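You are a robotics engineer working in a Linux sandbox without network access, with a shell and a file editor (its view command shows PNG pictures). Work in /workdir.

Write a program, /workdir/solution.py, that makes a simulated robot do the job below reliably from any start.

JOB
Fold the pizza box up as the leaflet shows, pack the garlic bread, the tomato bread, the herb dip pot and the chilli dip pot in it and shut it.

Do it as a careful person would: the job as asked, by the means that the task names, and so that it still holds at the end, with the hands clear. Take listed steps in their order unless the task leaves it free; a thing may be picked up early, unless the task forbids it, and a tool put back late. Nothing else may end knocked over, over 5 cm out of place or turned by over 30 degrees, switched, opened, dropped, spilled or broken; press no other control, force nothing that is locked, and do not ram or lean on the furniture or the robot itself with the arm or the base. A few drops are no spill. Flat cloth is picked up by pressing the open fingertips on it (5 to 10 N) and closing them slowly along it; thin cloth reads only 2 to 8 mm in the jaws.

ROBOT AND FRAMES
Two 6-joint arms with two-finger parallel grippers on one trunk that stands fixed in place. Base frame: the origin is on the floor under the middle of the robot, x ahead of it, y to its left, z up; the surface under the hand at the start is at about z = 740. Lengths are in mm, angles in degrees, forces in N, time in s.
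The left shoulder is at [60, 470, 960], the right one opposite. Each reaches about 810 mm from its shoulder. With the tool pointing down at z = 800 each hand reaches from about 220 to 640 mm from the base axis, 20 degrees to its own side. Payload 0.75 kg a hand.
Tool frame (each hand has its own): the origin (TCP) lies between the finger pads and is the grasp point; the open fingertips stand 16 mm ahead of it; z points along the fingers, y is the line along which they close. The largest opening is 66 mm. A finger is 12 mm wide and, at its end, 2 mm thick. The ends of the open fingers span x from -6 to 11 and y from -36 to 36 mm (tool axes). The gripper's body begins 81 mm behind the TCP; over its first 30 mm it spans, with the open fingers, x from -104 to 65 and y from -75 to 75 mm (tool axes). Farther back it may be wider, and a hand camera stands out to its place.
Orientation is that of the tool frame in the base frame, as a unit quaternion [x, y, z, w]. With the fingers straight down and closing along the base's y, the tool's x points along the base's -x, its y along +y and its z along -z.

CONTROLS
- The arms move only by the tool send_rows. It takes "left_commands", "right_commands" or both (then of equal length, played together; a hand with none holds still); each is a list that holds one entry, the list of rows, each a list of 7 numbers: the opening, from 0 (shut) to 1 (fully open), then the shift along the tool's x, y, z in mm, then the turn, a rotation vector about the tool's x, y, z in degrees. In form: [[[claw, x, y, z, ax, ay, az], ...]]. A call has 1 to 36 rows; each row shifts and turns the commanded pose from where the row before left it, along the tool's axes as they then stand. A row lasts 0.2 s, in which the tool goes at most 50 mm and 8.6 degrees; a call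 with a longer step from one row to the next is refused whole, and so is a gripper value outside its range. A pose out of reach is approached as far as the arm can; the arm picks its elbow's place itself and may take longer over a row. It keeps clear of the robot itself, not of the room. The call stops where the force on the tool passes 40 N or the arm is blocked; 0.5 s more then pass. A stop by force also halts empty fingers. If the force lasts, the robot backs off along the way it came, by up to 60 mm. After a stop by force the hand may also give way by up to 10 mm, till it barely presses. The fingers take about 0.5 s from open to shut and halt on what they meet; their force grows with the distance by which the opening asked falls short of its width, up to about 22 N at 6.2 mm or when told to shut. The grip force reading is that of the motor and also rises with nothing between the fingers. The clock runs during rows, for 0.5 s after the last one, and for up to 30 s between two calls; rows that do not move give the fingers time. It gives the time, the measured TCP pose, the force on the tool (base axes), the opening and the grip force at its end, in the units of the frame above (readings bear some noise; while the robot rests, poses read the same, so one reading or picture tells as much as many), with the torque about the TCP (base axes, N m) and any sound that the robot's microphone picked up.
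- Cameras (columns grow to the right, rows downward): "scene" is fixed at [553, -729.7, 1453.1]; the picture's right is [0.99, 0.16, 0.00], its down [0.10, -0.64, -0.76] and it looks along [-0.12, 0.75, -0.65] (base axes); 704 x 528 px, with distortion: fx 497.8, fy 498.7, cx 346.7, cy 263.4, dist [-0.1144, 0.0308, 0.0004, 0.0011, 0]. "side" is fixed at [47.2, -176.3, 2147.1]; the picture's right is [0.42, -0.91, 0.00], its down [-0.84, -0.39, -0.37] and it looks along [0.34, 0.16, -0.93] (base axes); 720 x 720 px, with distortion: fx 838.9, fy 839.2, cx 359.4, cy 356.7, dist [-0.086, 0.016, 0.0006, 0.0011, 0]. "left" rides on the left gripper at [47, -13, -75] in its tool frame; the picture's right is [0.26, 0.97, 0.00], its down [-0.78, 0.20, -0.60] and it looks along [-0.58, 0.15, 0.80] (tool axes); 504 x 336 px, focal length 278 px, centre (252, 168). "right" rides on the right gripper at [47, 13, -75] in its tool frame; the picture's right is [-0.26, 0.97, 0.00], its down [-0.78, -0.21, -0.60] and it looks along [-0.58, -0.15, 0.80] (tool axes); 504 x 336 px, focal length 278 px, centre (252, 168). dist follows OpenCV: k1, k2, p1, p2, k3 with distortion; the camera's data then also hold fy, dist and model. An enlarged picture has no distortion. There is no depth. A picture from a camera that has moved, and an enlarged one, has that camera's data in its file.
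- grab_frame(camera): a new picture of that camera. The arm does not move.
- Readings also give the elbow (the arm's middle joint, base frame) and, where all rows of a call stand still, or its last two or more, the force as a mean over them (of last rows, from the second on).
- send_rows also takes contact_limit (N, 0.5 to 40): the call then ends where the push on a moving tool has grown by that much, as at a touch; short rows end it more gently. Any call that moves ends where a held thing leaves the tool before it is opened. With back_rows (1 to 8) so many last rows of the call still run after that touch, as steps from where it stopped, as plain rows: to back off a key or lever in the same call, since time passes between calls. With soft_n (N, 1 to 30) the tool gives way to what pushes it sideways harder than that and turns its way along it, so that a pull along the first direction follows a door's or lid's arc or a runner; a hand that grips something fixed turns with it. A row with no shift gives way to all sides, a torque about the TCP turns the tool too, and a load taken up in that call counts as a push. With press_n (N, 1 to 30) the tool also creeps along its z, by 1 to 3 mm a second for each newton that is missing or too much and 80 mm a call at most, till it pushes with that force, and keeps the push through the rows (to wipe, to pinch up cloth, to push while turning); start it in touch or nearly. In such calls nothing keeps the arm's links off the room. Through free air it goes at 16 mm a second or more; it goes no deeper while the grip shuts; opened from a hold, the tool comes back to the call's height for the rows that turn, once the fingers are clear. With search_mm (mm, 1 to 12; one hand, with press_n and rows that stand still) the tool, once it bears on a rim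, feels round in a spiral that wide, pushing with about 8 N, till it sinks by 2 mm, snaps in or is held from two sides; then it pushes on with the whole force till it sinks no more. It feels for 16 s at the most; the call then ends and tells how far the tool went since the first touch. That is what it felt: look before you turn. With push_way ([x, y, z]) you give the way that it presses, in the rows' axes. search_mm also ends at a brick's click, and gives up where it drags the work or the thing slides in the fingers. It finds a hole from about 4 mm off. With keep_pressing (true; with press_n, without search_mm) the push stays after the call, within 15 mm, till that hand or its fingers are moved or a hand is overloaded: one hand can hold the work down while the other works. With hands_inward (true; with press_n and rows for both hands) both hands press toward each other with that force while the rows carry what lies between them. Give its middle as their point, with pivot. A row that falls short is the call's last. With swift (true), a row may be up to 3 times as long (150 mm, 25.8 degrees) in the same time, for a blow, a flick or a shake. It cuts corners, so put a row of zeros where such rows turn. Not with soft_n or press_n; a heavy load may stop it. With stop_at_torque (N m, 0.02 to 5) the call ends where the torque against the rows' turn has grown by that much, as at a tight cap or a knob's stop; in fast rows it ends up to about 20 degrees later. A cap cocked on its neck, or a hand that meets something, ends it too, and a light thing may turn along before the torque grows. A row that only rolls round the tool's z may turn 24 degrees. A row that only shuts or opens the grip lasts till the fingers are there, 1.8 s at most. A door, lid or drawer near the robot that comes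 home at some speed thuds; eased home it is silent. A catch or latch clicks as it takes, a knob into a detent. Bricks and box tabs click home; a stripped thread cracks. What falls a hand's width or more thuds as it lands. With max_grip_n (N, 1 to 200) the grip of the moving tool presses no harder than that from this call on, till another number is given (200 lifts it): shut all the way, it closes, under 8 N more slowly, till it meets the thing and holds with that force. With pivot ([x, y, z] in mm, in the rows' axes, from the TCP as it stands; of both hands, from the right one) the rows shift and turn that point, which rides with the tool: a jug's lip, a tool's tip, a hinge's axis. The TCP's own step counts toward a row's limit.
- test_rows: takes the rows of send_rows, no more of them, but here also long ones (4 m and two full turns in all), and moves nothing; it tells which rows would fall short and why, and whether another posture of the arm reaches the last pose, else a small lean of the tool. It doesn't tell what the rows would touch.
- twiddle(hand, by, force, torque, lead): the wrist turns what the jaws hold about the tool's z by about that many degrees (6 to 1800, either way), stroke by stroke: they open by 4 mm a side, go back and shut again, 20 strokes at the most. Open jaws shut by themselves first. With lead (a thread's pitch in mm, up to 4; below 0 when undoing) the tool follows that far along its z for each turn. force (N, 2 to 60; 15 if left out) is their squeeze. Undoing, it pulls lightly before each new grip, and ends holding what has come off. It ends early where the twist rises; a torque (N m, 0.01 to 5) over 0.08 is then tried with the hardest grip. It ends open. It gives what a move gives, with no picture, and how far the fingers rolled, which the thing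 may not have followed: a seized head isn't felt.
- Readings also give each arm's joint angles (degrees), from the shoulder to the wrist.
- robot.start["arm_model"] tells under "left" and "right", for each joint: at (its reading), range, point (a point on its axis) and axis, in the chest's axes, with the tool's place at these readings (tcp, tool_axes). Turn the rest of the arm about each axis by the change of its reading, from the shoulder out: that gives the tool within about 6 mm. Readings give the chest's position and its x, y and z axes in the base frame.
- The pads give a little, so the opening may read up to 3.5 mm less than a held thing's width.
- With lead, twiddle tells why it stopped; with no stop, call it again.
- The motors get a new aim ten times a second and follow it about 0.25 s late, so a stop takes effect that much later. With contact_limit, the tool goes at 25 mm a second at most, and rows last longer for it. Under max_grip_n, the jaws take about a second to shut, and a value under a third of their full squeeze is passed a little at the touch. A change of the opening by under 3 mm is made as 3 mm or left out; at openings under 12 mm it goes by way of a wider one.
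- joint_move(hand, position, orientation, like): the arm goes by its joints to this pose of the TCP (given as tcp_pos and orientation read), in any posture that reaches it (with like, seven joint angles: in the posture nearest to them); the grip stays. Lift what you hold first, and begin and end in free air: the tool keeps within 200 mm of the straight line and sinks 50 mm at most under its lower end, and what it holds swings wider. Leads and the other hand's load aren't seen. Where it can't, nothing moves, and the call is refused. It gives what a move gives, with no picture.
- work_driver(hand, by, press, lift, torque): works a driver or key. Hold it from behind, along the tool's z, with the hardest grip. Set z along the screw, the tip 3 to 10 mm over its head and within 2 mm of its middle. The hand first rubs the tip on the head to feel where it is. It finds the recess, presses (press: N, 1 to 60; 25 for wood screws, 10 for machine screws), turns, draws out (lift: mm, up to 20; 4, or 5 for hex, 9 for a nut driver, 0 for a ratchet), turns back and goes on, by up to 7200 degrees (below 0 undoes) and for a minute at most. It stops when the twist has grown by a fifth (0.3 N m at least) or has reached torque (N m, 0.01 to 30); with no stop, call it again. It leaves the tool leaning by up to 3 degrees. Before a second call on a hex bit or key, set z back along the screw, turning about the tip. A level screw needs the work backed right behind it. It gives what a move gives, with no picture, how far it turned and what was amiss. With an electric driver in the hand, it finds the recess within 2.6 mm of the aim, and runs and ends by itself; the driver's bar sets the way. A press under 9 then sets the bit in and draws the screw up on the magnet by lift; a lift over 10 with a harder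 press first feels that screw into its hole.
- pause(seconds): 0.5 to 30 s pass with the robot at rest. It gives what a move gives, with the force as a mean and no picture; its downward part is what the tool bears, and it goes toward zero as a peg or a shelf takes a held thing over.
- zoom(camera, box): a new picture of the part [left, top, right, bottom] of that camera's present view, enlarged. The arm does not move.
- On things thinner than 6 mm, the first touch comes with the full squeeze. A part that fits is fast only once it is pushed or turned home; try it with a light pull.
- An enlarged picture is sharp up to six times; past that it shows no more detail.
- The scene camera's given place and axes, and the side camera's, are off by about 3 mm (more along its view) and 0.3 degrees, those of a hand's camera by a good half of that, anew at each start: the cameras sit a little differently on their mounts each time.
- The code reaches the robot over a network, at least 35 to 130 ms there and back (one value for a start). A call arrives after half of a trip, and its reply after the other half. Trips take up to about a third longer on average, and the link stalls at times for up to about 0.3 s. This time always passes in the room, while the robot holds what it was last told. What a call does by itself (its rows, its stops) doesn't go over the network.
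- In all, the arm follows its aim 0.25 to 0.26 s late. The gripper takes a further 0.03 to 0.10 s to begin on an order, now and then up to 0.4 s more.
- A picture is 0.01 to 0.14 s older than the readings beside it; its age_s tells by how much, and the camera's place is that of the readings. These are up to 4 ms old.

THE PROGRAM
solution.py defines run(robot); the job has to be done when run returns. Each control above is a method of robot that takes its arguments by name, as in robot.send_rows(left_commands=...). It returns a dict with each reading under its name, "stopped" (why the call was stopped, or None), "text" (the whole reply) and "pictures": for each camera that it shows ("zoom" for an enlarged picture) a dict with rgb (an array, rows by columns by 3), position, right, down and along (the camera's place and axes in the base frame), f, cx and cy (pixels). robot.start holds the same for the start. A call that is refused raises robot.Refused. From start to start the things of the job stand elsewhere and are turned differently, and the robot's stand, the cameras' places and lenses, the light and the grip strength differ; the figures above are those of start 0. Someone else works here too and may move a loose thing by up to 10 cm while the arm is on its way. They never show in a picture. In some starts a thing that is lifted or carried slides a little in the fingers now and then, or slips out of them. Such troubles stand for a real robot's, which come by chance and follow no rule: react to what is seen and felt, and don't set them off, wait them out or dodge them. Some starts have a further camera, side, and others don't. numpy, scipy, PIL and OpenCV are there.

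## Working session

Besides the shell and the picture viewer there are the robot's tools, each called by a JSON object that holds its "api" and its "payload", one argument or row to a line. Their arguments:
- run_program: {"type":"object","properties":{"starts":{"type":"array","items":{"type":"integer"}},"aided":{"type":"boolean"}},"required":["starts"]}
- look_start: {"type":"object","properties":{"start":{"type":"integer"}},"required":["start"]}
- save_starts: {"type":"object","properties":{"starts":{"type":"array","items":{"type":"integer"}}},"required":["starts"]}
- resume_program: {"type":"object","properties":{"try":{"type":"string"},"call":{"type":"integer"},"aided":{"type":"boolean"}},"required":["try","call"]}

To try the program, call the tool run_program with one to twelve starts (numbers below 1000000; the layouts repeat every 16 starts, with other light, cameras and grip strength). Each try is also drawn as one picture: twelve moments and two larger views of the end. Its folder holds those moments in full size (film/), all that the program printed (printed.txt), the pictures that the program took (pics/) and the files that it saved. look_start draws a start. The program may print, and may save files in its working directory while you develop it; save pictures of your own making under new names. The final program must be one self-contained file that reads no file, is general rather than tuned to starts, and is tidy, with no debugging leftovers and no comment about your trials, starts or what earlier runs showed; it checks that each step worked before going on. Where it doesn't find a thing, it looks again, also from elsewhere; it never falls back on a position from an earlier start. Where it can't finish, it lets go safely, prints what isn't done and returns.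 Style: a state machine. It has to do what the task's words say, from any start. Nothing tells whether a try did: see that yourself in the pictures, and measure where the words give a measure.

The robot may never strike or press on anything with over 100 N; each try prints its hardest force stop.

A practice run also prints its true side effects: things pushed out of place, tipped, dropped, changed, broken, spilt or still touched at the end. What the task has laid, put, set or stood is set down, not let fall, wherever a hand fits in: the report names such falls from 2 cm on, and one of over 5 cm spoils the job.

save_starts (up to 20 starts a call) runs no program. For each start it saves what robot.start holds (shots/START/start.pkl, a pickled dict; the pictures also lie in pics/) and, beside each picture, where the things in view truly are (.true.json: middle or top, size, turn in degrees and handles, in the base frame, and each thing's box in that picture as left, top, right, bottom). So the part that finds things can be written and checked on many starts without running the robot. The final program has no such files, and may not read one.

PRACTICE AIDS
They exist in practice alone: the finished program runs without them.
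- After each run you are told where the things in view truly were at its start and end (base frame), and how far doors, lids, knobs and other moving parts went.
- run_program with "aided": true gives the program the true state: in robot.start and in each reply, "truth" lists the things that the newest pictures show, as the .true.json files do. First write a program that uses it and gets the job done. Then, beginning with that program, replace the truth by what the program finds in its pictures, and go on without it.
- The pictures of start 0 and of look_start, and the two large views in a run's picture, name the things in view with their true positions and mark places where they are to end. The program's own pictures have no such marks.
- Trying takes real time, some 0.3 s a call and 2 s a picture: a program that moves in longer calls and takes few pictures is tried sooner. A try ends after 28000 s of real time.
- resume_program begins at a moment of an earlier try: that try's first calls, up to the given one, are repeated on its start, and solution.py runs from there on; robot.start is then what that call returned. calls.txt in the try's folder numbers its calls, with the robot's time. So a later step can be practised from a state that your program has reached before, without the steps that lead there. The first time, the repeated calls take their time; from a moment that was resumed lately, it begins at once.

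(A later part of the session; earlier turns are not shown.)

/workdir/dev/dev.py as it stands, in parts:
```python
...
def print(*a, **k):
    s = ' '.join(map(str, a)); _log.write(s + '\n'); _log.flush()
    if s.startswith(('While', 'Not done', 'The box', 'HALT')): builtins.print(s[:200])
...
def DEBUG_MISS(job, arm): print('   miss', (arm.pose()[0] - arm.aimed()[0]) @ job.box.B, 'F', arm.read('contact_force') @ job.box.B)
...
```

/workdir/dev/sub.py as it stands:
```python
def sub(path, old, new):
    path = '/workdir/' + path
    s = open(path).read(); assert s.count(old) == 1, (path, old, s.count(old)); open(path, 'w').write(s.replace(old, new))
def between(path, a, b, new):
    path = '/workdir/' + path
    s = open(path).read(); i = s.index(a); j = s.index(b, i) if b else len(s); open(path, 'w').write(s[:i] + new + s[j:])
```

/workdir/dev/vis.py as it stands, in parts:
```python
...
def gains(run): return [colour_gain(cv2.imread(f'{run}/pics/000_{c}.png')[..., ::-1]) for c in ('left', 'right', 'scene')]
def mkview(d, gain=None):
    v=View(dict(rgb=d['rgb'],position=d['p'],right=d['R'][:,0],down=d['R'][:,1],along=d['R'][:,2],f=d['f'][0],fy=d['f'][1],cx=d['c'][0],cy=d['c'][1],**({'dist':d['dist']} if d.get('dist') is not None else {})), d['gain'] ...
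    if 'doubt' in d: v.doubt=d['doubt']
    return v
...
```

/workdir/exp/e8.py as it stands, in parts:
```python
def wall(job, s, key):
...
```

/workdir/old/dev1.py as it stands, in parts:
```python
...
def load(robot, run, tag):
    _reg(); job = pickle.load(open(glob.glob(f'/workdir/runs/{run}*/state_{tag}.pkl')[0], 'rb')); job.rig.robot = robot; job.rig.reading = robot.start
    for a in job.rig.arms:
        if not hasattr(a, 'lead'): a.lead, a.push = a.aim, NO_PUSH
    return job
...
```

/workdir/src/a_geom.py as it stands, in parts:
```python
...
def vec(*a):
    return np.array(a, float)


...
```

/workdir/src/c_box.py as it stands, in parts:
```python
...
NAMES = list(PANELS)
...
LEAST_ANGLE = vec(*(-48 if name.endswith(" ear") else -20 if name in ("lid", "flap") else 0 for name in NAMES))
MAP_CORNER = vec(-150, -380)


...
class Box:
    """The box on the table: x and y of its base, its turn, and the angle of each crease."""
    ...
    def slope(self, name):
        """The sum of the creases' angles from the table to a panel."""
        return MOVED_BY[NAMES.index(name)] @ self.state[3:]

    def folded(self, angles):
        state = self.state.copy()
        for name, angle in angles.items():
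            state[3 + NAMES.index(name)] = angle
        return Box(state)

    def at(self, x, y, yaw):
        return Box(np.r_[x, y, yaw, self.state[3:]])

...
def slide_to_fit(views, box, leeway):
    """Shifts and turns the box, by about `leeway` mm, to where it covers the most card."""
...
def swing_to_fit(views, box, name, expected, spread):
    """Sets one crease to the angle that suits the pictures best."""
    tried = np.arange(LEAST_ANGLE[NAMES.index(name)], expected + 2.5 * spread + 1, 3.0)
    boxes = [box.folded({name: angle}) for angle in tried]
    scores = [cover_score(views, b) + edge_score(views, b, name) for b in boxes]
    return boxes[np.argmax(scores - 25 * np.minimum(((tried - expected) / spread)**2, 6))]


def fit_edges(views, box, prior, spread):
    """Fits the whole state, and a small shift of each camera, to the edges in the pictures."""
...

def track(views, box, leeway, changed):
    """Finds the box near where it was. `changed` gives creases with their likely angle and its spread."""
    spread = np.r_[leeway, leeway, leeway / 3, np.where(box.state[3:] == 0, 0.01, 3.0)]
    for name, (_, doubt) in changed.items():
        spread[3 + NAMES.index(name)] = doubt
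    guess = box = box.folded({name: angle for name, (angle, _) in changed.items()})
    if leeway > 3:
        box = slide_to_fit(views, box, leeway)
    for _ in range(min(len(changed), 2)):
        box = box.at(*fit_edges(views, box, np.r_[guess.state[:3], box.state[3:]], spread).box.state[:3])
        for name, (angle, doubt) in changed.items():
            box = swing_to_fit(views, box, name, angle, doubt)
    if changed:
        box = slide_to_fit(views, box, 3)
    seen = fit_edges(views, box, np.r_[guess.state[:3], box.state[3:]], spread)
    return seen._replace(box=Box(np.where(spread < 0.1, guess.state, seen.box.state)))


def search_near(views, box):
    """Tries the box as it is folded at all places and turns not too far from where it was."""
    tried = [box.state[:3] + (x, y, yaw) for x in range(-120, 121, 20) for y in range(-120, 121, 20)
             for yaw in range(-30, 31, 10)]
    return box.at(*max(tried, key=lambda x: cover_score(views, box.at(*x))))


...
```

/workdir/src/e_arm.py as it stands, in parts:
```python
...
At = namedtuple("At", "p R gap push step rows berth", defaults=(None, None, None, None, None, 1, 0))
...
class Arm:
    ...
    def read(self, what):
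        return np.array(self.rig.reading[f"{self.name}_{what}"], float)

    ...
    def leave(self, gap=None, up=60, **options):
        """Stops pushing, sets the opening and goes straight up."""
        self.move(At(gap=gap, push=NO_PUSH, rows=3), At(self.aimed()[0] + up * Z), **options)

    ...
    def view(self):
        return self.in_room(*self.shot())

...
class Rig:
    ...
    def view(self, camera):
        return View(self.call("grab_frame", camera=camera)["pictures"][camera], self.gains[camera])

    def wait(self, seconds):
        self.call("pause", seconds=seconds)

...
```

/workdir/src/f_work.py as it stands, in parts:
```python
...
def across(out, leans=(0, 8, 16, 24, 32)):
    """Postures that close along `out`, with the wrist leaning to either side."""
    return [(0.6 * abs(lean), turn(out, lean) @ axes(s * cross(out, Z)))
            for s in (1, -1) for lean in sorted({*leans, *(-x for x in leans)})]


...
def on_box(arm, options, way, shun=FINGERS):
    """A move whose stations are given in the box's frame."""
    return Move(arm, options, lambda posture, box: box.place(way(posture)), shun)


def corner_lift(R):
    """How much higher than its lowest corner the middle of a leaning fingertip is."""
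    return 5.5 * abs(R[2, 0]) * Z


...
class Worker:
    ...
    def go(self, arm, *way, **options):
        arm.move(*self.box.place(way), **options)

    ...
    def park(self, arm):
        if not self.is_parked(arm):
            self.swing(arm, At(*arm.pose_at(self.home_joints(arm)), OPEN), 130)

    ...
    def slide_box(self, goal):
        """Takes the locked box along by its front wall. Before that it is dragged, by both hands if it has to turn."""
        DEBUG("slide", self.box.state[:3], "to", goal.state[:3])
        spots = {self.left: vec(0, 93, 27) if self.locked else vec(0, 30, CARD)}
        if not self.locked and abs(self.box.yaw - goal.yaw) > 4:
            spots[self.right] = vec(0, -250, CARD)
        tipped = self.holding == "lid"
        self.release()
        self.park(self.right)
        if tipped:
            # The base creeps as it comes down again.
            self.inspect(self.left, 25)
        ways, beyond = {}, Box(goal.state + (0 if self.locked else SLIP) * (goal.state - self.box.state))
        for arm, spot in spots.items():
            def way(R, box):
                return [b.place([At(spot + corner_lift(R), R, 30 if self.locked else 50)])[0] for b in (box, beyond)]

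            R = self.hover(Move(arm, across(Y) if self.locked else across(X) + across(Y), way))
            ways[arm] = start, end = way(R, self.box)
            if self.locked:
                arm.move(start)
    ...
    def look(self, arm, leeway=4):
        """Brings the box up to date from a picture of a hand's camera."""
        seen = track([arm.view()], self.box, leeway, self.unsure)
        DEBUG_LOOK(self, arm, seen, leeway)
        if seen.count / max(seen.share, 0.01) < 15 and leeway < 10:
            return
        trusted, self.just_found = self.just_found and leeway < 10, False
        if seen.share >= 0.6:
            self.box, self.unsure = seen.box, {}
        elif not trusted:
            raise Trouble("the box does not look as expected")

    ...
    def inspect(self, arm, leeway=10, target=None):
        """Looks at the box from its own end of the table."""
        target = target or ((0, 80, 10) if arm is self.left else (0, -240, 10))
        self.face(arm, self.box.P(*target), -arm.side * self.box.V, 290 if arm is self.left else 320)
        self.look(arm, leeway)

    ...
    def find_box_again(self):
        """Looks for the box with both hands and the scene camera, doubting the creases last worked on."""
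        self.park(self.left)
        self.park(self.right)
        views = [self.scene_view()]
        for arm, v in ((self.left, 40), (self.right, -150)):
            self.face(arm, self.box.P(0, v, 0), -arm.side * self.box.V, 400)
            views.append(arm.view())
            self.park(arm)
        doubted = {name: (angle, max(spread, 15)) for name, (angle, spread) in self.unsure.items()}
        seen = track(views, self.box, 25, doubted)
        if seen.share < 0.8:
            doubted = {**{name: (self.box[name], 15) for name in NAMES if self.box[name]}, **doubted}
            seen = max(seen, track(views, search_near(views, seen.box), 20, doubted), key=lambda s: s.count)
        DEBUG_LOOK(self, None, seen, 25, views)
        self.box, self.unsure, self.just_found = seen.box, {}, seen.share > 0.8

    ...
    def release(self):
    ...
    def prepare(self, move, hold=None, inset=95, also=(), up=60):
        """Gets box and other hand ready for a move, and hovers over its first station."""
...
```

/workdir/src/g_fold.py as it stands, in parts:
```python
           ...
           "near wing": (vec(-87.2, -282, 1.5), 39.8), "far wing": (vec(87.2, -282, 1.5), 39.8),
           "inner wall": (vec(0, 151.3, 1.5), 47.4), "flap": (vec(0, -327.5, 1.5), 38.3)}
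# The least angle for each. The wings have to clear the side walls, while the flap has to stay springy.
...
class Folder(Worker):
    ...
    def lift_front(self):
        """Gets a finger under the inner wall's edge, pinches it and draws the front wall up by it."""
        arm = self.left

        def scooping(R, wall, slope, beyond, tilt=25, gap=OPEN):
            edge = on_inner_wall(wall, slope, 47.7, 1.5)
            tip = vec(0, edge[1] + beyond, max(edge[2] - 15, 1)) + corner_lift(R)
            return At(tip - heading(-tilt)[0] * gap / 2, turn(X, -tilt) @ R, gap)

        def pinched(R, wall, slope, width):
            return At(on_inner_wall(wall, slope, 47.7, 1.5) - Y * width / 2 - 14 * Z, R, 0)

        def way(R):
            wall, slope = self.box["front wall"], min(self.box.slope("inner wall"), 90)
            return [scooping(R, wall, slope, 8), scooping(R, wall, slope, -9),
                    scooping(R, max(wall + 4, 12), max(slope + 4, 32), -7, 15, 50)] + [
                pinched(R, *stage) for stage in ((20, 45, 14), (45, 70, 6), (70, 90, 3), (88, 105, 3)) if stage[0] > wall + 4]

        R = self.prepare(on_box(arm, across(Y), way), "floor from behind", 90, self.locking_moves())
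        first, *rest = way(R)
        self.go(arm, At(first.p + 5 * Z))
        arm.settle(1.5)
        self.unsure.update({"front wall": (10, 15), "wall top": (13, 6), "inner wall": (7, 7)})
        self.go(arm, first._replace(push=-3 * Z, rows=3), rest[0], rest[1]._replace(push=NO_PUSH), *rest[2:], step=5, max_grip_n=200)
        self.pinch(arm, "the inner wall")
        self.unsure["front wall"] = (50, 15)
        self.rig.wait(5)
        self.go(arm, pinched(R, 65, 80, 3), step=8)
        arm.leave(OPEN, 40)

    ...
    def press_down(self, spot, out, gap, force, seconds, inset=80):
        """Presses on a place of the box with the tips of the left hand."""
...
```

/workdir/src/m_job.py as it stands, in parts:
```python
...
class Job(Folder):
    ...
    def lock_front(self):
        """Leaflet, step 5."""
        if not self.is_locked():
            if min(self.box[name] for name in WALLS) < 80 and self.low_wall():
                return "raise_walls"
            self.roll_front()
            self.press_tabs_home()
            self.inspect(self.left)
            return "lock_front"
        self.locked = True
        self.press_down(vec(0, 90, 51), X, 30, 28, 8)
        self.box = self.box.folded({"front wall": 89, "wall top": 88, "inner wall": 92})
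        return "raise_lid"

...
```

```bash
cd /workdir; cat dev/looks.py | cut -c1-200; python3 - <<'EOF'
import pickle, numpy as np
np.set_printoptions(precision=1, suppress=True, linewidth=200)
for f in ['133_start232/look_0527','133_start232/look_0531','134_start232/look_0531','134_start232/look_0533','134_start232/look_0541']:
    d=pickle.load(open(f'runs/{f}.pkl','rb')); print(f, d['leeway'], d['unsure']); print('  ', d['before']); print('  ', d['after'])
EOF
python3 dev/looks.py 134_start232:531 134_start232:533 133_start232:531 134_start232:541
```

```text
import sys; exec(open('/workdir/dev/vis.py').read())
ims=[]
for a in sys.argv[1:]:
    run,n=a.split(':'); d=pickle.load(open(glob.glob(f'/workdir/runs/{run}*/look_{int(n):04d}.pkl')[0],'rb'))
    for v in d['views']:
        im=draw(mkview(v),Box(d['after'])); cv2.putText(im,a,(4,16),0,0.5,(255,255,0),1); ims.append(im)
mosaic(ims,min(3,len(ims)) if len(ims)!=4 else 2)
133_start232/look_0527 10 {'near wing': (58, 14)}
   [418.5  92.7   0.5   0.   89.4  89.5  82.3  87.3  88.4  88.5  79.7  78.7  95.5   0.    0.   24.9 104.   31.9]
   [412.2  90.7   2.1   0.   89.7  89.2  82.2  87.4  88.1  88.4  77.9  78.2  96.    0.    0.   66.6 104.3  31.6]
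133_start232/look_0531 10 {'back wall': (15, 12), 'lid': (-2, 6)}
   [412.2  90.7   2.1   0.   89.7  89.2  82.2  87.4  88.1  88.4  77.9  78.2  96.    0.    0.   66.6 104.3  31.6]
   [412.1  82.9   1.9   0.   89.7  90.   82.2  87.3  88.1  88.4  78.3  78.2  96.   15.   -2.   66.6 104.3  31.6]
134_start232/look_0531 25 {'back wall': (15, 12), 'lid': (-2, 6)}
   [412.2  90.7   2.1   0.   89.7  89.2  82.2  87.4  88.1  88.4  77.9  78.2  96.    0.    0.   66.6 104.3  31.6]
   [412.4  91.2   2.2   0.   90.9  89.9  82.2  87.2  88.5  88.2  79.6  78.1  96.    2.1  -2.1  64.6 103.8  32.7]
134_start232/look_0533 4 {}
   [412.4  91.2   2.2   0.   90.9  89.9  82.2  87.2  88.5  88.2  79.6  78.1  96.    2.1  -2.1  64.6 103.8  32.7]
   [411.8  86.4   2.    0.   90.9  90.3  82.2  87.1  88.5  88.2  82.   78.2  96.    2.1  -2.1  64.6 103.8  32.7]
134_start232/look_0541 25 {}
   [449.  125.    0.    0.   90.9  90.3  82.2  87.1  88.5  88.2  82.   78.2  96.    2.1  -2.1  64.6 103.8  32.7]
   [451.2 124.7  -0.1   0.   90.4  89.9  83.4  86.9  88.6  88.1  79.8  78.3  96.    2.4  -1.3  63.8 103.3  33.4]
```

View /tmp/a.png

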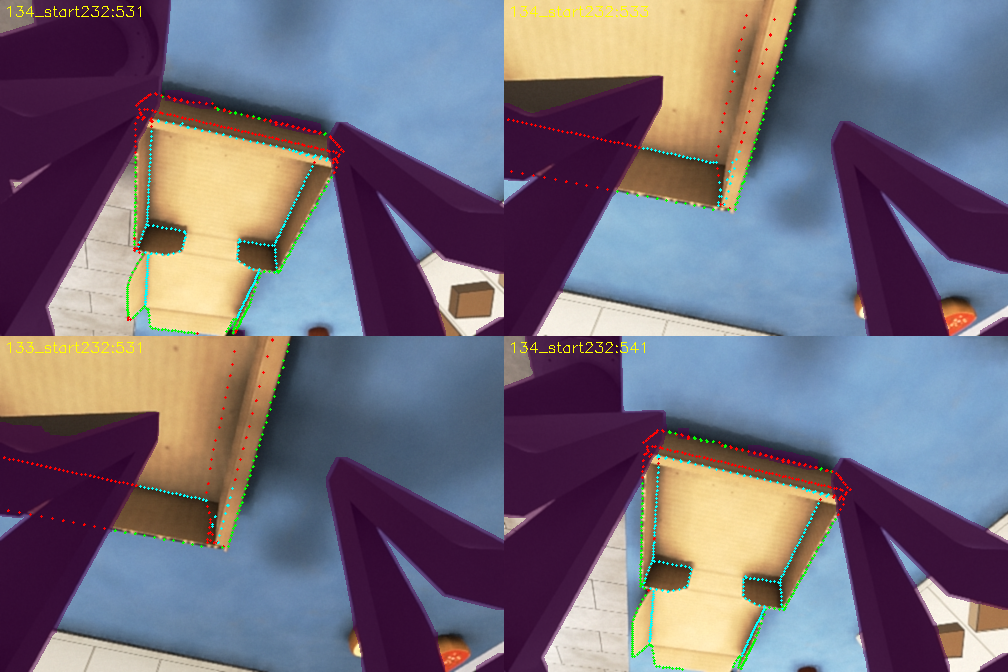

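```bash
cd /workdir; python3 - <<'EOF'
import pickle, numpy as np, glob, re
for run in sorted(glob.glob('runs/13[13]_start*')):
    log=open(run+'/log.txt').read()
    m=re.search(r'== raise_lid @(\d+)',log)
    if not m: continue
    n0=int(m.group(1)); out=[]
    for f in sorted(glob.glob(run+'/look_*.pkl')):
        n=int(f[-8:-4])
        if n>n0:
            d=pickle.load(open(f,'rb')); out.append(d['after'][10:13])
    out=np.array(out)
    print(run[5:], 'FW min/max/end', out[:,0].min().round(), out[:,0].max().round(), out[-1,0].round(), ' WT', out[:,1].min().round(), out[:,1].max().round(), ' IW', out[:,2].min().round(), out[:,2].max().round())
EOF
```

```text
131_start212 FW min/max/end 70.0 91.0 91.0  WT 72.0 88.0  IW 92.0 98.0
131_start213 FW min/max/end 83.0 90.0 89.0  WT 53.0 88.0  IW 91.0 98.0
131_start214 FW min/max/end 81.0 93.0 89.0  WT 58.0 88.0  IW 92.0 103.0
131_start215 FW min/max/end 83.0 93.0 92.0  WT 54.0 88.0  IW 92.0 101.0
131_start216 FW min/max/end 83.0 92.0 92.0  WT 56.0 88.0  IW 92.0 101.0
131_start217 FW min/max/end 84.0 90.0 89.0  WT 55.0 88.0  IW 92.0 99.0
131_start218 FW min/max/end 80.0 90.0 89.0  WT 55.0 88.0  IW 92.0 99.0
131_start219 FW min/max/end 80.0 92.0 92.0  WT 56.0 88.0  IW 91.0 100.0
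131_start220 FW min/max/end 83.0 90.0 90.0  WT 61.0 88.0  IW 92.0 101.0
131_start221 FW min/max/end 74.0 91.0 88.0  WT 59.0 88.0  IW 91.0 95.0
131_start222 FW min/max/end 81.0 89.0 89.0  WT 55.0 88.0  IW 92.0 98.0
133_start211 FW min/max/end 79.0 93.0 93.0  WT 59.0 88.0  IW 91.0 102.0
133_start223 FW min/max/end 69.0 89.0 88.0  WT 57.0 88.0  IW 92.0 99.0
133_start224 FW min/max/end 70.0 89.0 88.0  WT 56.0 88.0  IW 91.0 99.0
133_start225 FW min/max/end 75.0 90.0 89.0  WT 56.0 88.0  IW 92.0 96.0
133_start226 FW min/max/end 81.0 91.0 89.0  WT 55.0 88.0  IW 92.0 102.0
133_start227 FW min/max/end 82.0 90.0 90.0  WT 56.0 88.0  IW 91.0 101.0
133_start228 FW min/max/end 69.0 89.0 89.0  WT 58.0 88.0  IW 92.0 96.0
133_start229 FW min/max/end 84.0 92.0 92.0  WT 58.0 88.0  IW 92.0 99.0
133_start230 FW min/max/end 72.0 89.0 89.0  WT 57.0 88.0  IW 92.0 95.0
133_start231 FW min/max/end 80.0 93.0 91.0  WT 58.0 88.0  IW 92.0 99.0
133_start232 FW min/max/end 78.0 91.0 91.0  WT 59.0 88.0  IW 92.0 105.0
133_start233 FW min/max/end 82.0 92.0 92.0  WT 59.0 88.0  IW 92.0 99.0
```

```bash
cd /workdir; cat dev/vis.py | head -30 | cut -c1-220; python3 - <<'EOF'
import pickle, numpy as np, glob, re
for run in sorted(glob.glob('runs/1[01]*_start*')+glob.glob('runs/09*_start*')+glob.glob('runs/12*_start*')):
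    try: log=open(run+'/log.txt').read()
    except: continue
    if re.search(r'err \[', log) and 'swing_lid' in log and 'raise_lid' in log: print(run[5:], end=' ')
EOF
```

```text
import pickle,numpy as np,cv2,time,glob
for _f in ('a_geom','b_cam','c_box'): exec(open(f'/workdir/src/{_f}.py').read())
np.set_printoptions(precision=1,suppress=True,linewidth=200)
def gains(run): return [colour_gain(cv2.imread(f'{run}/pics/000_{c}.png')[..., ::-1]) for c in ('left', 'right', 'scene')]
def mkview(d, gain=None):
    v=View(dict(rgb=d['rgb'],position=d['p'],right=d['R'][:,0],down=d['R'][:,1],along=d['R'][:,2],f=d['f'][0],fy=d['f'][1],cx=d['c'][0],cy=d['c'][1],**({'dist':d['dist']} if d.get('dist') is not None else {})), d['gain']
    if 'doubt' in d: v.doubt=d['doubt']
    return v
def draw(v,box):
    im=v.rgb.copy(); e=box.edges(v); off,fd=find_edges(v,e,2.5)
    im[v.hidden>0]=im[v.hidden>0]//2+np.array([40,0,40],np.uint8)
    for q,o,f in zip(e.q,e.outer,fd): cv2.circle(im,tuple(((q-0.5)*4).round().astype(int).tolist()),4,((0,255,0) if o else (0,255,255)) if f else (255,0,0),-1,shift=2)
    return im
def mosaic(ims,cols,w=504,path='/tmp/a.png'):
    ims=[cv2.resize(i,(w,int(w*2/3)),interpolation=cv2.INTER_AREA) for i in ims]
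    while len(ims)%cols: ims.append(ims[0]*0)
    cv2.imwrite(path,np.vstack([np.hstack(ims[i:i+cols]) for i in range(0,len(ims),cols)])[...,::-1])
095_start6 102_start12 110_start161 110_start162 110_start163 110_start165 110_start167 110_start168 110_start169 110_start170 110_start171 110_start173 110_start175 
```

```bash
cd /workdir; cat > dev/lockfix.py <<'EOF'
import sys,re; exec(open('/workdir/dev/vis.py').read())
def track2(views, box, leeway, changed, fixed):
    spread = np.r_[leeway, leeway, leeway / 3, np.where(box.state[3:] == 0, 0.01, 3.0)]
    for name in fixed: spread[3 + NAMES.index(name)] = 0.01
    for name, (_, doubt) in changed.items():
        spread[3 + NAMES.index(name)] = doubt
    guess = box = box.folded({name: angle for name, (angle, _) in changed.items()})
    if leeway > 3:
        box = slide_to_fit(views, box, leeway)
    for _ in range(min(len(changed), 2)):
        box = box.at(*fit_edges(views, box, np.r_[guess.state[:3], box.state[3:]], spread).box.state[:3])
        for name, (angle, doubt) in changed.items():
            box = swing_to_fit(views, box, name, angle, doubt)
    if changed:
        box = slide_to_fit(views, box, 3)
    seen = fit_edges(views, box, np.r_[guess.state[:3], box.state[3:]], spread)
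    return seen._replace(box=Box(np.where(spread < 0.1, guess.state, seen.box.state)))
V={'A':{"front wall":89,"wall top":88,"inner wall":92},'B':{"front wall":89,"wall top":78,"inner wall":100},'C':{"front wall":89,"wall top":65,"inner wall":112}}
rows=[]
for run in sys.argv[2:]:
    run='/workdir/runs/'+run
    log=open(run+'/log.txt').read(); m=re.search(r'== raise_lid @(\d+)',log); n0=int(m.group(1))
    hand={int(a):b for a,b in re.findall(r'look (\d+) (.) ',log)}
    for f in sorted(glob.glob(run+'/look_*.pkl')):
        n=int(f[-8:-4])
        if n<=n0: continue
        d=pickle.load(open(f,'rb'))
        if 'pose' not in d['true'] or len(d['views'])>1: continue
        g=gains(run)[0 if hand[n]=='l' else 1]
        v=mkview(d['views'][0], g); T=d['true']
        b=Box(d['before']); s=track2([v],b,d['leeway'],d['unsure'],())
        r=dict(run=run,n=n,hand=hand[n],leeway=d['leeway'],tip=T['base'],now=np.r_[s.box.state[:3]-T['pose'],s.share,s.count],T={k:T.get(k) for k in V['A']})
        for k,a in V.items():
            s=track2([v],b.folded(a),d['leeway'],d['unsure'],a); r[k]=np.r_[s.box.state[:3]-T['pose'],s.share,s.count]
        rows.append(r)
pickle.dump(rows,open(sys.argv[1],'wb'))
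EOF
sed -n 6p dev/vis.py | cut -c200-400
(time python3 dev/lockfix.py /tmp/l1.pkl 110_start161 110_start162 110_start163 110_start165 110_start167) 2>&1 | tail -4 &
python3 dev/lockfix.py /tmp/l2.pkl 110_start168 110_start169 110_start170 110_start171 110_start173 110_start175; wait
python3 - <<'EOF'
import pickle, numpy as np
np.set_printoptions(precision=2, suppress=True, linewidth=200)
R=pickle.load(open('/tmp/l1.pkl','rb'))+pickle.load(open('/tmp/l2.pkl','rb'))
print(len(R))
for k in ("front wall","wall top","inner wall"):
    a=np.array([r['T'][k] for r in R if r['T'][k] is not None]); print(k,len(a),np.percentile(a,[0,10,50,90,100]) if len(a) else '')
for h in 'lr':
  for close in (True,False):
    S=[r for r in R if r['hand']==h and (r['now'][4]<100)==close]
    print(h,'few edges' if close else 'many edges',len(S))
    for k in ('now','A','B','C'):
        a=np.array([r[k] for r in S]); print('  ',k.ljust(4),'mean',a.mean(0),'sd',a.std(0)[:3],'max',np.abs(a).max(0)[:3],'minshare',a[:,3].min().round(2))
EOF
```

```text
 else {})), d['gain'] if 'gain' in d else gain if gain is not None else colour_gain(d['rgb']))

real	2m59.778s
user	2m56.025s
sys	0m0.846s
428
front wall 162 [89.3 89.4 89.4 89.4 89.5]
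wall top 207 [78.7  84.96 88.2  91.54 94.5 ]
inner wall 249 [ 84.6   87.5   89.7   93.54 100.3 ]
l few edges 76
   now  mean [-0.97 -1.34  0.02  0.95 52.79] sd [3.67 4.33 0.52] max [ 7.5  11.07  1.82] minshare 0.68
   A    mean [-0.93 -1.14  0.01  0.92 52.99] sd [3.65 4.24 0.49] max [7.66 9.21 1.76] minshare 0.69
   B    mean [-0.98 -1.03 -0.01  0.94 53.39] sd [3.69 4.2  0.49] max [7.6  9.21 1.76] minshare 0.68
   C    mean [-1.01 -0.87 -0.05  0.95 53.11] sd [3.71 4.17 0.52] max [7.53 9.21 1.76] minshare 0.68
l many edges 49
   now  mean [ -1.21   0.26  -0.07   0.96 148.98] sd [3.74 6.02 0.43] max [ 7.81 15.57  1.18] minshare 0.9
   A    mean [ -1.2   -0.55  -0.08   0.96 147.29] sd [3.76 4.65 0.43] max [ 7.85 10.86  1.18] minshare 0.88
   B    mean [ -1.22  -0.11  -0.08   0.96 148.2 ] sd [3.73 5.35 0.43] max [ 7.75 16.68  1.19] minshare 0.89
   C    mean [ -1.24   0.31  -0.09   0.95 147.41] sd [3.74 5.36 0.44] max [ 7.95 11.74  1.17] minshare 0.89
r few edges 115
   now  mean [-0.57 -2.12 -0.23  0.99 39.16] sd [3.82 4.46 0.35] max [ 8.72 11.56  1.13] minshare 0.79
   A    mean [-0.57 -2.12 -0.23  0.99 39.18] sd [3.82 4.46 0.35] max [ 8.72 11.56  1.13] minshare 0.78
   B    mean [-0.57 -2.12 -0.23  0.99 39.2 ] sd [3.82 4.46 0.35] max [ 8.72 11.56  1.13] minshare 0.79
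   C    mean [-0.57 -2.13 -0.23  0.99 39.16] sd [3.82 4.46 0.35] max [ 8.72 11.56  1.13] minshare 0.79
r many edges 188
   now  mean [ -1.01  -2.35  -0.14   0.95 212.89] sd [3.48 4.43 0.37] max [ 9.32 11.38  1.09] minshare 0.55
   A    mean [ -1.04  -2.32  -0.13   0.92 204.45] sd [3.44 4.42 0.37] max [ 9.33 11.29  1.09] minshare 0.55
   B    mean [ -1.06  -2.32  -0.13   0.94 210.87] sd [3.44 4.43 0.37] max [ 9.34 11.34  1.12] minshare 0.55
   C    mean [ -1.05  -2.37  -0.13   0.95 210.62] sd [3.43 4.41 0.37] max [ 9.8  11.71  1.1 ] minshare 0.55
```

```bash
cd /workdir; python3 - <<'EOF'
import pickle, numpy as np
np.set_printoptions(precision=2, suppress=True, linewidth=200)
R=pickle.load(open('/tmp/l1.pkl','rb'))+pickle.load(open('/tmp/l2.pkl','rb'))
off={run:np.median([r['now'][:3] for r in R if r['run']==run],0) for run in {r['run'] for r in R}}
for h in 'lr':
  for close in (True,False):
    S=[r for r in R if r['hand']==h and (r['now'][4]<100)==close]
    print(h,'few edges' if close else 'many edges',len(S))
    for k in ('now','A','B','C'):
        a=np.array([r[k][:3]-off[r['run']] for r in S]); sh=np.array([r[k][3] for r in S]); print('  ',k.ljust(4),'mean',a.mean(0),'sd',a.std(0),'max',np.abs(a).max(0),'share pct',np.percentile(sh,[0,5,25]))
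for r in R:
    e=[r[k][1]-off[r['run']][1] for k in ('now','A','B','C')]
    if np.abs(e).max()>4.5: print(r['run'][-8:],r['n'],r['hand'],r['leeway'],np.array(e),r['now'][3:], 'tip',r['tip'])
EOF
```

```text
l few edges 76
   now  mean [-0.2   0.48  0.15] sd [0.9  1.45 0.43] max [3.99 5.03 2.03] share pct [0.68 0.78 0.94]
   A    mean [-0.16  0.68  0.14] sd [0.92 0.98 0.4 ] max [3.99 4.93 2.03] share pct [0.69 0.82 0.9 ]
   B    mean [-0.2   0.79  0.11] sd [0.94 0.81 0.4 ] max [3.99 2.92 2.03] share pct [0.68 0.82 0.93]
   C    mean [-0.24  0.95  0.08] sd [0.95 0.82 0.43] max [3.99 2.92 2.03] share pct [0.68 0.82 0.95]
l many edges 49
   now  mean [-0.21  2.76  0.07] sd [1.15 4.65 0.38] max [ 4.81 13.17  0.99] share pct [0.9  0.91 0.95]
   A    mean [-0.2   1.94  0.06] sd [1.23 3.45 0.39] max [ 5.25 12.27  1.03] share pct [0.88 0.91 0.95]
   B    mean [-0.22  2.39  0.06] sd [1.18 3.7  0.38] max [ 4.71 14.29  1.02] share pct [0.89 0.91 0.94]
   C    mean [-0.23  2.8   0.06] sd [1.19 3.99 0.39] max [ 4.75 13.3   1.02] share pct [0.89 0.9  0.94]
r few edges 115
   now  mean [ 0.19 -0.19 -0.07] sd [1.12 0.8  0.3 ] max [3.24 2.54 1.17] share pct [0.79 0.94 0.98]
   A    mean [ 0.19 -0.19 -0.07] sd [1.12 0.8  0.3 ] max [3.24 2.54 1.17] share pct [0.78 0.94 0.98]
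   B    mean [ 0.19 -0.19 -0.07] sd [1.12 0.81 0.3 ] max [3.24 2.54 1.17] share pct [0.79 0.94 0.98]
   C    mean [ 0.19 -0.2  -0.07] sd [1.12 0.8  0.3 ] max [3.24 2.54 1.17] share pct [0.79 0.94 0.98]
r many edges 188
   now  mean [-0.08 -0.04  0.04] sd [0.87 0.8  0.27] max [4.63 2.44 0.99] share pct [0.55 0.83 0.95]
   A    mean [-0.1  -0.01  0.04] sd [0.81 0.8  0.27] max [3.92 2.61 0.98] share pct [0.55 0.82 0.91]
   B    mean [-0.12 -0.01  0.04] sd [0.81 0.8  0.27] max [4.06 2.34 1.01] share pct [0.55 0.79 0.94]
   C    mean [-0.12 -0.06  0.04] sd [0.79 0.79 0.27] max [3.77 2.55 1.  ] share pct [0.55 0.87 0.95]
start161 753 l 20 [12.06 11.63 12.37 12.99] [  0.98 188.  ] tip 0
start162 817 l 20 [10.78 11.72  2.09 12.69] [  0.98 190.  ] tip 0
start163 767 l 20 [12.93  3.9  12.62 13.3 ] [  0.99 205.  ] tip 0
start163 783 l 20 [12.28  2.69 12.57 12.96] [  0.98 205.  ] tip 0
start165 666 l 10 [5.03 1.28 1.41 1.25] [ 0.76 66.  ] tip 0
start168 690 l 20 [ 1.66 -6.01  1.69  1.92] [  0.96 152.  ] tip 0
start169 740 l 20 [11.27  3.82  3.19  5.13] [  0.97 187.  ] tip 0
start169 756 l 20 [12.69  5.07  4.17  4.03] [  0.98 207.  ] tip 0
start170 733 l 20 [ 4.73 11.29  3.19 12.87] [  0.97 188.  ] tip 0
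start171 713 l 20 [11.03 12.27 12.79 13.15] [  0.99 187.  ] tip 0
start173 730 l 10 [-1.43  4.93 -1.44 -1.43] [ 1. 71.] tip 0
start173 742 l 20 [13.17  4.71 14.29  3.39] [  0.99 215.  ] tip 0
start175 876 l 20 [13.1   4.63  4.35  6.2 ] [  0.97 209.  ] tip 0
```

```bash
cd /workdir; cat > dev/lockfix2.py <<'EOF'
import sys,re; src=open('/workdir/dev/lockfix.py').read(); exec(src[:src.index("V={")])
B={"front wall":89,"wall top":80,"inner wall":99}
for run in sys.argv[1:]:
    log=open(run+'/log.txt').read(); m=re.search(r'== shut @(\d+)',log)
    if not m: continue
    n0=int(m.group(1)); hand={int(a):b for a,b in re.findall(r'look (\d+) (.) ',log)}; out=[]
    for f in sorted(glob.glob(run+'/look_*.pkl')):
        n=int(f[-8:-4])
        if n<=n0: continue
        d=pickle.load(open(f,'rb'))
        if len(d['views'])>1: continue
        v=mkview(d['views'][0], gains(run)[0 if hand[n]=='l' else 1]); T=d['true']
        b=Box(d['before']); s0=track2([v],b,d['leeway'],d['unsure'],()); s=track2([v],b.folded(B),d['leeway'],d['unsure'],B)
        t=f"/{T['lid']+T['back wall']:.0f}" if 'lid' in T and 'back wall' in T else f"/L{T['lid']:.0f}" if 'lid' in T else ''
        out.append(f"{hand[n]}{d['leeway']}: {s0.box.slope('lid'):.0f}>{s.box.slope('lid'):.0f}{t} dy{s.box.state[1]-s0.box.state[1]:.0f} {s.share:.2f}")
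    print(run[5:], ' | '.join(out), flush=True)
EOF
python3 dev/lockfix2.py runs/110_start* runs/131_start* > /tmp/o1.txt & python3 dev/lockfix2.py runs/133_start* runs/129_start* > /tmp/o2.txt; wait; cat /tmp/o1.txt /tmp/o2.txt | cut -c1-230
```

```text
110_start161 l10: 153>153/153 dy-0 1.00 | l20: 177>177/L92 dy0 0.98 | r15: 177>177/182 dy0 0.91
110_start162 l10: 152>152/152 dy-0 0.99 | l20: 178>177/L94 dy-8 0.97 | r15: 177>177/181 dy-0 0.89
110_start163 l10: 148>149/149 dy-1 0.99 | l20: 178>178/L93 dy-0 0.99 | l10: 178>178/181 dy-1 0.97 | l20: 178>178/L94 dy0 0.98 | r15: 179>178/182 dy1 0.98
110_start165 l10: 156>156/156 dy0 1.00 | l20: 180>180/L92 dy2 0.96 | r15: 180>179/180 dy0 0.81
110_start167 l10: 148>148/149 dy0 0.83 | l20: 177>176/L93 dy-1 0.94 | r15: 177>177/181 dy1 0.88
110_start168 l10: 153>153/154 dy0 1.00 | l20: 179>179/L94 dy-0 0.95 | r15: 177>177/182 dy-0 0.84
110_start169 l10: 149>149/149 dy-1 0.99 | l20: 178>176/L94 dy-7 0.95 | l10: 178>178/181 dy0 0.98 | l20: 179>177/L94 dy-8 0.94 | r15: 177>177/182 dy-0 0.87
110_start170 l10: 151>151/151 dy-0 1.00 | l20: 176>176/L94 dy-2 0.96 | r15: 167>167/182 dy-0 0.55
110_start171 l10: 155>155/155 dy-0 0.98 | l20: 178>178/L93 dy2 0.99 | r15: 178>178/181 dy0 1.00
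110_start173 l10: 156>156/156 dy0 1.00 | l20: 178>176/L94 dy-10 0.91 | r15: 176>176/182 dy-0 0.92
110_start175 l10: 151>151/152 dy-0 1.00 | l20: 179>176/L93 dy-9 0.92 | r15: 177>177/181 dy1 0.92
131_start212 l10: 151>151 dy1 0.99 | l20: 176>176 dy-1 0.88 | r15: 177>164 dy0 0.56
131_start213 l10: 153>153 dy1 1.00 | l20: 178>177 dy0 0.81 | r15: 177>177 dy0 0.92
131_start214 l10: 149>149 dy-2 1.00 | l20: 179>178 dy4 0.95 | r15: 180>179 dy0 0.85
131_start215 l10: 149>149 dy-2 0.98 | l20: 178>178 dy5 0.99 | r15: 178>177 dy0 0.92
131_start216 l10: 151>151 dy0 1.00 | l20: 180>180 dy-0 0.94 | r15: 178>178 dy0 0.98
131_start217 l10: 151>151 dy-0 0.92 | l20: 178>178 dy0 0.99 | r15: 176>177 dy-0 0.83
131_start218 l10: 155>155 dy-0 1.00 | l20: 178>178 dy1 0.98 | r15: 177>177 dy-0 0.86
131_start219 l10: 152>152 dy1 1.00 | l20: 179>177 dy-0 0.92 | r15: 178>178 dy0 0.99
131_start220 l10: 151>151 dy0 1.00 | l20: 177>177 dy1 0.97 | r15: 178>178 dy0 0.96
131_start221 l10: 155>155 dy-0 1.00 | l20: 178>178 dy3 0.98 | r15: 176>176 dy-0 0.94
131_start222 l10: 153>153 dy1 0.98 | l20: 178>178 dy1 0.99 | r15: 176>176 dy0 0.93
133_start211 l10: 148>148 dy-1 0.96 | l20: 177>178 dy0 0.98 | r15: 178>178 dy1 0.92
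133_start223 l10: 154>154 dy0 0.99 | l20: 178>178 dy1 0.98 | r15: 176>176 dy0 0.95
133_start224 l10: 153>153 dy1 0.98 | l20: 176>176 dy0 0.85 | r15: 165>164 dy-0 0.53 | r15: 176>184 dy0 0.79
133_start225 l10: 151>151 dy0 0.98 | l20: 177>178 dy1 0.98 | r15: 177>176 dy-1 0.88
133_start226 l10: 149>149 dy-1 0.99 | l20: 178>178 dy0 0.99 | r15: 177>176 dy0 0.90
133_start227 l10: 153>153 dy0 0.99 | l20: 180>180 dy-0 0.71 | r15: 177>177 dy1 0.91
133_start228 l10: 153>153 dy1 1.00 | l20: 180>179 dy-2 0.97 | r15: 178>177 dy0 0.89
133_start229 l10: 156>156 dy-0 1.00 | l20: 179>179 dy5 0.95 | r15: 179>179 dy0 0.81
133_start230 l10: 151>151 dy-0 0.99 | l20: 177>177 dy0 0.92 | r15: 178>178 dy0 0.96
133_start231 l10: 148>148 dy-1 0.95 | l20: 176>177 dy-2 0.97 | r15: 177>176 dy1 0.91
133_start232 l10: 152>152 dy0 0.98 | l20: 176>178 dy1 0.92 | r15: 178>178 dy0 0.99
133_start233 l10: 153>153 dy1 1.00 | l20: 178>179 dy1 0.99 | r15: 178>178 dy2 0.92
129_start200 l10: 153>153 dy1 0.97 | l20: 179>179 dy1 0.96 | r15: 178>178 dy0 0.97
129_start201 l10: 149>149 dy-2 0.99 | l20: 176>179 dy10 0.98 | r15: 177>177 dy-0 0.91
129_start202 l10: 151>151 dy-0 1.00 | l20: 176>177 dy-2 0.97 | r15: 177>177 dy0 0.82
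129_start203 l10: 154>154 dy0 0.98 | l20: 177>176 dy4 0.95 | r15: 179>178 dy1 1.00
129_start205 l10: 153>153 dy2 1.00 | l20: 176>176 dy0 0.92 | r15: 161>161 dy-0 0.53 | r15: 177>177 dy0 0.90
129_start206 l10: 149>148 dy-3 0.97 | l20: 179>179 dy-2 0.94 | r15: 179>178 dy1 0.91
129_start207 l10: 126>126 dy-0 0.76 | r10: 0>0 dy0 0.92 | r10: 0>0 dy-0 0.98 | r15: 3>3 dy0 0.98 | l4: 3>3 dy-1 0.89 | l25: 5>5 dy-1 0.99 | r4: 6>4 dy1 0.92 | r15: 18>18 dy-0 0.98 | l4: 18>18 dy-1 0.94 | l25: 19>19 dy-0 0.97 | l4:
129_start208 l10: 154>154 dy-1 1.00 | l20: 176>178 dy12 0.98 | r15: 177>177 dy-0 0.87
129_start209 l10: 149>149 dy-2 0.94 | l20: 176>176 dy-5 0.88 | r15: 177>176 dy1 0.92
129_start210 l10: 153>153 dy1 0.97 | l20: 177>178 dy2 0.97 | r15: 177>176 dy0 0.93
```

```bash
cd /workdir; cat > /tmp/e.py <<'EOF'
exec(open('dev/sub.py').read())
sub('src/f_work.py', '''        tipped = self.holding == "lid"
        self.release()
        self.park(self.right)
        if tipped:
            # The base creeps as it comes down again.
            self.inspect(self.left, 25)
''', '''        self.release()
        self.park(self.right)
''')
sub('src/c_box.py', '''def track(views, box, leeway, changed):
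    """Finds the box near where it was. `changed` gives creases with their likely angle and its spread."""
    spread = np.r_[leeway, leeway, leeway / 3, np.where(box.state[3:] == 0, 0.01, 3.0)]
''', '''def track(views, box, leeway, changed, locked=False):
    """Finds the box near where it was. `changed` gives creases with their likely angle and its spread."""
    free = [name for name in NAMES if not (locked and name in LOCKED_WALL)]
    changed = {name: guess for name, guess in changed.items() if name in free}
    spread = np.r_[leeway, leeway, leeway / 3, [3.0 if box[name] and name in free else 0.01 for name in NAMES]]
''')
sub('src/c_box.py', '''MAP_CORNER = vec(-150, -380)
''', '''# The angles at which the tabs keep the double front wall.
LOCKED_WALL = {"front wall": 89, "wall top": 80, "inner wall": 99}
MAP_CORNER = vec(-150, -380)
''')
sub('src/f_work.py', 'seen = track([arm.view()], self.box, leeway, self.unsure)', 'seen = track([arm.view()], self.box, leeway, self.unsure, self.locked)')
sub('src/f_work.py', 'seen = track(views, self.box, 25, doubted)', 'seen = track(views, self.box, 25, doubted, self.locked)')
sub('src/f_work.py', 'track(views, search_near(views, seen.box), 20, doubted), key', 'track(views, search_near(views, seen.box), 20, doubted, self.locked), key')
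sub('src/m_job.py', '''        self.locked = True
        self.press_down(vec(0, 90, 51), X, 30, 28, 8)
        self.box = self.box.folded({"front wall": 89, "wall top": 88, "inner wall": 92})
''', '''        self.box, self.locked = self.box.folded(LOCKED_WALL), True
        self.press_down(vec(0, 90, 51), X, 30, 28, 8)
''')
EOF
python3 /tmp/e.py; grep -n "press_down" src/*.py; python3 - <<'EOF'
import pickle, numpy as np, glob, re
np.set_printoptions(precision=1, suppress=True, linewidth=200)
for run in sorted(glob.glob('runs/13[13]_start*')):
    log=open(run+'/log.txt').read()
    m=re.search(r'== raise_lid @(\d+)',log)
    if not m: continue
    n0=int(m.group(1)); fs=[f for f in sorted(glob.glob(run+'/look_*.pkl')) if int(f[-8:-4])<=n0]
    print(run[5:], *[ (f[-8:-4], pickle.load(open(f,'rb'))['after'][[1,10,11,12]]) for f in fs[-2:]])
EOF
```

```text
src/g_fold.py:285:    def press_down(self, spot, out, gap, force, seconds, inset=80):
src/m_job.py:164:        self.press_down(vec(0, 90, 51), X, 30, 28, 8)
131_start212 ('0396', array([86.2, 85.6, 85.9, 94. ])) ('0399', array([87.4, 86.9, 85.8, 94. ]))
131_start213 ('0372', array([48.8, 88.5, 85.9, 94. ])) ('0375', array([47.8, 90.2, 85.7, 94. ]))
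131_start214 ('0431', array([52.2, 86.8, 85.9, 94. ])) ('0434', array([51.6, 86.5, 85.9, 94. ]))
131_start215 ('0369', array([125.8,  86.4,  85.8,  94. ])) ('0372', array([126.6,  86.9,  85.7,  94. ]))
131_start216 ('0400', array([56.3, 77.3, 86. , 94. ])) ('0403', array([57.5, 78.4, 86. , 94. ]))
131_start217 ('0424', array([127.6,  86.5,  85.6,  94. ])) ('0427', array([128.9,  86.7,  85.5,  94. ]))
131_start218 ('0381', array([122.3,  78.1,  86. ,  94. ])) ('0384', array([122.3,  78.5,  86. ,  94. ]))
131_start219 ('0404', array([112. ,  86.5,  85.7,  94. ])) ('0406', array([112.7,  86.8,  85.7,  94. ]))
131_start220 ('0377', array([47.7, 87.2, 85.9, 94. ])) ('0380', array([47.2, 87.1, 85.9, 94. ]))
131_start221 ('0471', array([103.4,  84.6,  85.9,  94. ])) ('0474', array([104. ,  85.9,  85.9,  94. ]))
131_start222 ('0391', array([137.2,  87.8,  85.9,  94. ])) ('0394', array([137.1,  87.6,  85.8,  94. ]))
133_start211 ('0370', array([106.6,  86.7,  85.9,  94. ])) ('0373', array([107.1,  87. ,  85.9,  94. ]))
133_start223 ('0363', array([106.5,  86.8,  85.9,  94. ])) ('0366', array([106.7,  87.3,  85.9,  94. ]))
133_start224 ('0482', array([105. ,  85.9,  85.8,  94. ])) ('0485', array([106.2,  87.2,  85.8,  94. ]))
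133_start225 ('0363', array([91.3, 87.2, 85.9, 94. ])) ('0366', array([91.6, 87.4, 85.8, 94. ]))
133_start226 ('0406', array([138. ,  85.8,  85.9,  94. ])) ('0409', array([139.4,  86.9,  85.8,  94. ]))
133_start227 ('0414', array([101.2,  77.8,  86. ,  94. ])) ('0417', array([101.7,  78.2,  86. ,  94. ]))
133_start228 ('0400', array([92.7, 84.6, 85.8, 94. ])) ('0403', array([94.7, 86. , 85.8, 94. ]))
133_start229 ('0380', array([65.9, 85.1, 85.9, 94. ])) ('0383', array([66.6, 85.9, 85.8, 94. ]))
133_start230 ('0403', array([53.9, 88.6, 85.9, 94. ])) ('0406', array([51.9, 87.2, 85.9, 94. ]))
133_start231 ('0357', array([124.4,  87.1,  85.8,  94. ])) ('0360', array([125.3,  87.5,  85.8,  94. ]))
133_start232 ('0379', array([106.8,  85.8,  85.8,  94. ])) ('0381', array([107.6,  86.6,  85.8,  94. ]))
133_start233 ('0393', array([121. ,  87. ,  85.8,  94. ])) ('0396', array([121.4,  87.3,  85.8,  94. ]))
```

```bash
cd /workdir; cat > /tmp/e.py <<'EOF'
exec(open('dev/sub.py').read())
sub('src/g_fold.py', '''    def press_down(self, spot, out, gap, force, seconds, inset=80):
        """Presses on a place of the box with the tips of the left hand."""
        arm = self.left
        R = self.prepare(on_box(arm, across(out, (0, 8, 16)), lambda R: [At(spot + corner_lift(R), R, gap)]), inset=inset)
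        self.go(arm, At(spot + corner_lift(R) + 12 * Z), At(spot + corner_lift(R), step=4), At(push=-force * Z, rows=3))
        DEBUG_MISS(self, arm)
        self.rig.wait(seconds)
        arm.leave()
''', '''    def seat_inner_wall(self):
        """Presses the locked inner wall all the way down with the tips of the left hand."""
        arm, top = self.left, vec(0, 90, 51)
        R = self.prepare(on_box(arm, across(X, (0, 8, 16)), lambda R: [At(top + corner_lift(R), R, 30)]), inset=80)
        self.go(arm, At(top + corner_lift(R) + 12 * Z), At(top + corner_lift(R), step=4), At(push=-28 * Z, rows=3))
        DEBUG_MISS(self, arm)
        self.rig.wait(8)
        arm.leave()
''')
sub('src/m_job.py', 'self.press_down(vec(0, 90, 51), X, 30, 28, 8)', 'self.seat_inner_wall()')
EOF
python3 /tmp/e.py; cat > /tmp/t.py <<'EOF'
exec(open('/workdir/dev/vis.py').read())
for run,ns in (('131_start216',(400,403)),('131_start218',(381,384)),('133_start227',(414,417)),('133_start232',(379,381,531)),('133_start230',(403,406))):
    for n in ns:
        d=pickle.load(open(f'/workdir/runs/{run}/look_{n:04d}.pkl','rb')); v=mkview(d['views'][0])
        s0=track([v],Box(d['before']),d['leeway'],d['unsure']); s=track([v],Box(d['before']).folded(LOCKED_WALL),d['leeway'],d['unsure'],True)
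        print(run,n,d['leeway'],s0.box.state[[0,1,2,10,11,12]],round(s0.share,2),s0.count,'->',s.box.state[[0,1,2,10,11,12]],round(s.share,2),s.count)
EOF
python3 /tmp/t.py; grep -A4 "== raise_lid" runs/131_start216/log.txt runs/131_start218/log.txt runs/133_start227/log.txt | cut -c1-140 | grep -v "^--" | head -60 | grep look
```

```text
131_start216 400 10 [414.7  56.3  -1.1  77.3  86.   94. ] 0.97 116 -> [414.1  57.6  -1.   89.   80.   99. ] 0.98 117
131_start216 403 4 [414.3  57.5  -1.   78.4  86.   94. ] 0.86 98 -> [414.4  57.8  -1.1  89.   80.   99. ] 0.95 104
131_start218 381 10 [389.9 122.3  -0.6  78.1  86.   94. ] 0.96 125 -> [389.6 123.7  -0.5  89.   80.   99. ] 0.98 124
131_start218 384 4 [390.4 122.3  -0.6  78.5  86.   94. ] 0.88 105 -> [390.4 122.7  -0.6  89.   80.   99. ] 0.97 111
133_start227 414 10 [409.6 101.2  -1.5  77.8  86.   94. ] 0.96 124 -> [409.  103.1  -1.4  89.   80.   99. ] 0.97 123
133_start227 417 4 [409.2 101.7  -1.4  78.2  86.   94. ] 0.87 109 -> [409.2 102.1  -1.4  89.   80.   99. ] 0.96 115
133_start232 379 25 [409.5 106.8   0.1  85.8  85.8  94. ] 0.98 152 -> [409.3 107.2   0.1  89.   80.   99. ] 0.98 151
133_start232 381 4 [410.  107.6   0.1  86.6  85.8  94. ] 0.98 120 -> [409.8 107.9   0.1  89.   80.   99. ] 0.95 118
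133_start232 531 10 [412.1  82.9   1.9  78.3  78.2  96. ] 0.89 51 -> [411.6  91.8   1.7  89.   80.   99. ] 0.96 55
133_start230 403 10 [426.4  53.9  -0.7  88.6  85.9  94. ] 0.96 163 -> [426.4  54.   -0.7  89.   80.   99. ] 0.96 162
133_start230 406 4 [427.4  51.9  -0.8  87.2  85.9  94. ] 0.93 120 -> [427.2  52.2  -0.8  89.   80.   99. ] 0.93 121
runs/131_start216/log.txt-  look 411 r 1.00/39 [413.   58.2  -1.2] err  
runs/131_start216/log.txt-  look 426 r 0.95/191 [413.1  57.9  -1.1] err  flap 29
runs/131_start216/log.txt-  look 430 l 0.97/28 [412.9  57.7  -1.1] err  
runs/131_start216/log.txt-  look 438 l 0.99/130 [416.2 111.   -0.4] err  
runs/131_start218/log.txt-  look 392 r 1.00/45 [389.2 122.8  -0.7] err  
runs/131_start218/log.txt-  look 408 r 0.95/219 [389.3 122.1  -0.7] err  flap 36
runs/131_start218/log.txt-  look 410 r 1.00/47 [388.2 122.3  -0.6] err  
runs/131_start218/log.txt-  look 426 r 0.96/208 [383.5 118.4  -0.4] err  tip 1 flap 31
runs/133_start227/log.txt-  look 423 l 0.84/38 [407.9 104.   -1.4] err  
runs/133_start227/log.txt-  look 431 l 0.96/151 [375.7 126.6   0. ] err  
runs/133_start227/log.txt-  look 451 r 1.00/41 [376.3 127.2  -0.1] err  
runs/133_start227/log.txt-  look 468 r 0.94/186 [374.1 125.9  -0.2] err  tip 1 flap 34
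```

```bash
cd /workdir; grep -h "^While" runs/11[4-9]*/log.txt runs/12*/log.txt runs/13[0-3]*/log.txt | sed 's/row [0-9]*/row N/; s/[0-9]\+\(\.[0-9]*\)\?/#/g' | cut -c1-130 | sort | uniq -c | sort -rn | head -40; python3 -m pyflakes --version; grep -l "While packing" runs/*/log.txt | tr '\n' ' '
```

```text
     40 While raising the side walls: there is no place for the box that suits the next move
     17 While locking the inner wall: the box does not look as expected
     15 While raising the side walls: the box does not look as expected
     10 While packing: the chilli dip pot is not where it was
      6 While raising the side walls: stopped in row N (left hand): the force on the tool passed its limit at # N (the readings are from a
      4 While raising the side walls: left hand out of reach, approached as far as the arm can: row N (row #: the arm can't take that pose
      4 While raising the front wall: stopped in row N (right hand): the force on the tool passed its limit at # N (the readings are from 
      4 While raising back wall and lid: stopped in row N (left hand): the force on the tool passed its limit at # N (the readings are fro
      3 While shutting the lid: the wings have not entered the box
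      3 While folding wings and flap: the left hand has missed the front wall
      2 While the last check: the box does not look as expected
      2 While folding wings and flap: the box does not look as expected
      2 While bringing the lid over: stopped in row N (right hand): the arm was blocked (hand on something outside); the commanded pose is
      1 While shutting the lid: stopped in row N (left hand): the force on the tool passed its limit at # N (the readings are from after t
      1 While raising the front wall: stopped in row N (left hand): the force on the tool passed its limit at # N (the readings are from a
      1 While packing: stopped in row N (right hand): the held thing left the tool; the commanded pose is now the measured one
      1 While locking the inner wall: the inner wall has not gone in
      1 While locking the inner wall: stopped in row N (right hand): the force on the tool passed its limit at # N (the readings are from 
      1 While lifting the lid off the table: stopped in row N (left hand): the force on the tool passed its limit at # N (the readings are
      1 While folding wings and flap: stopped in row N (left hand): the held thing left the tool; the commanded pose is now the measured o
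      1 While bringing the lid over: the box does not look as expected
runs/093_start0/log.txt runs/095_start1/log.txt runs/114_start184/log.txt runs/129_start197/log.txt 
python3.13: No module named pyflakes
```

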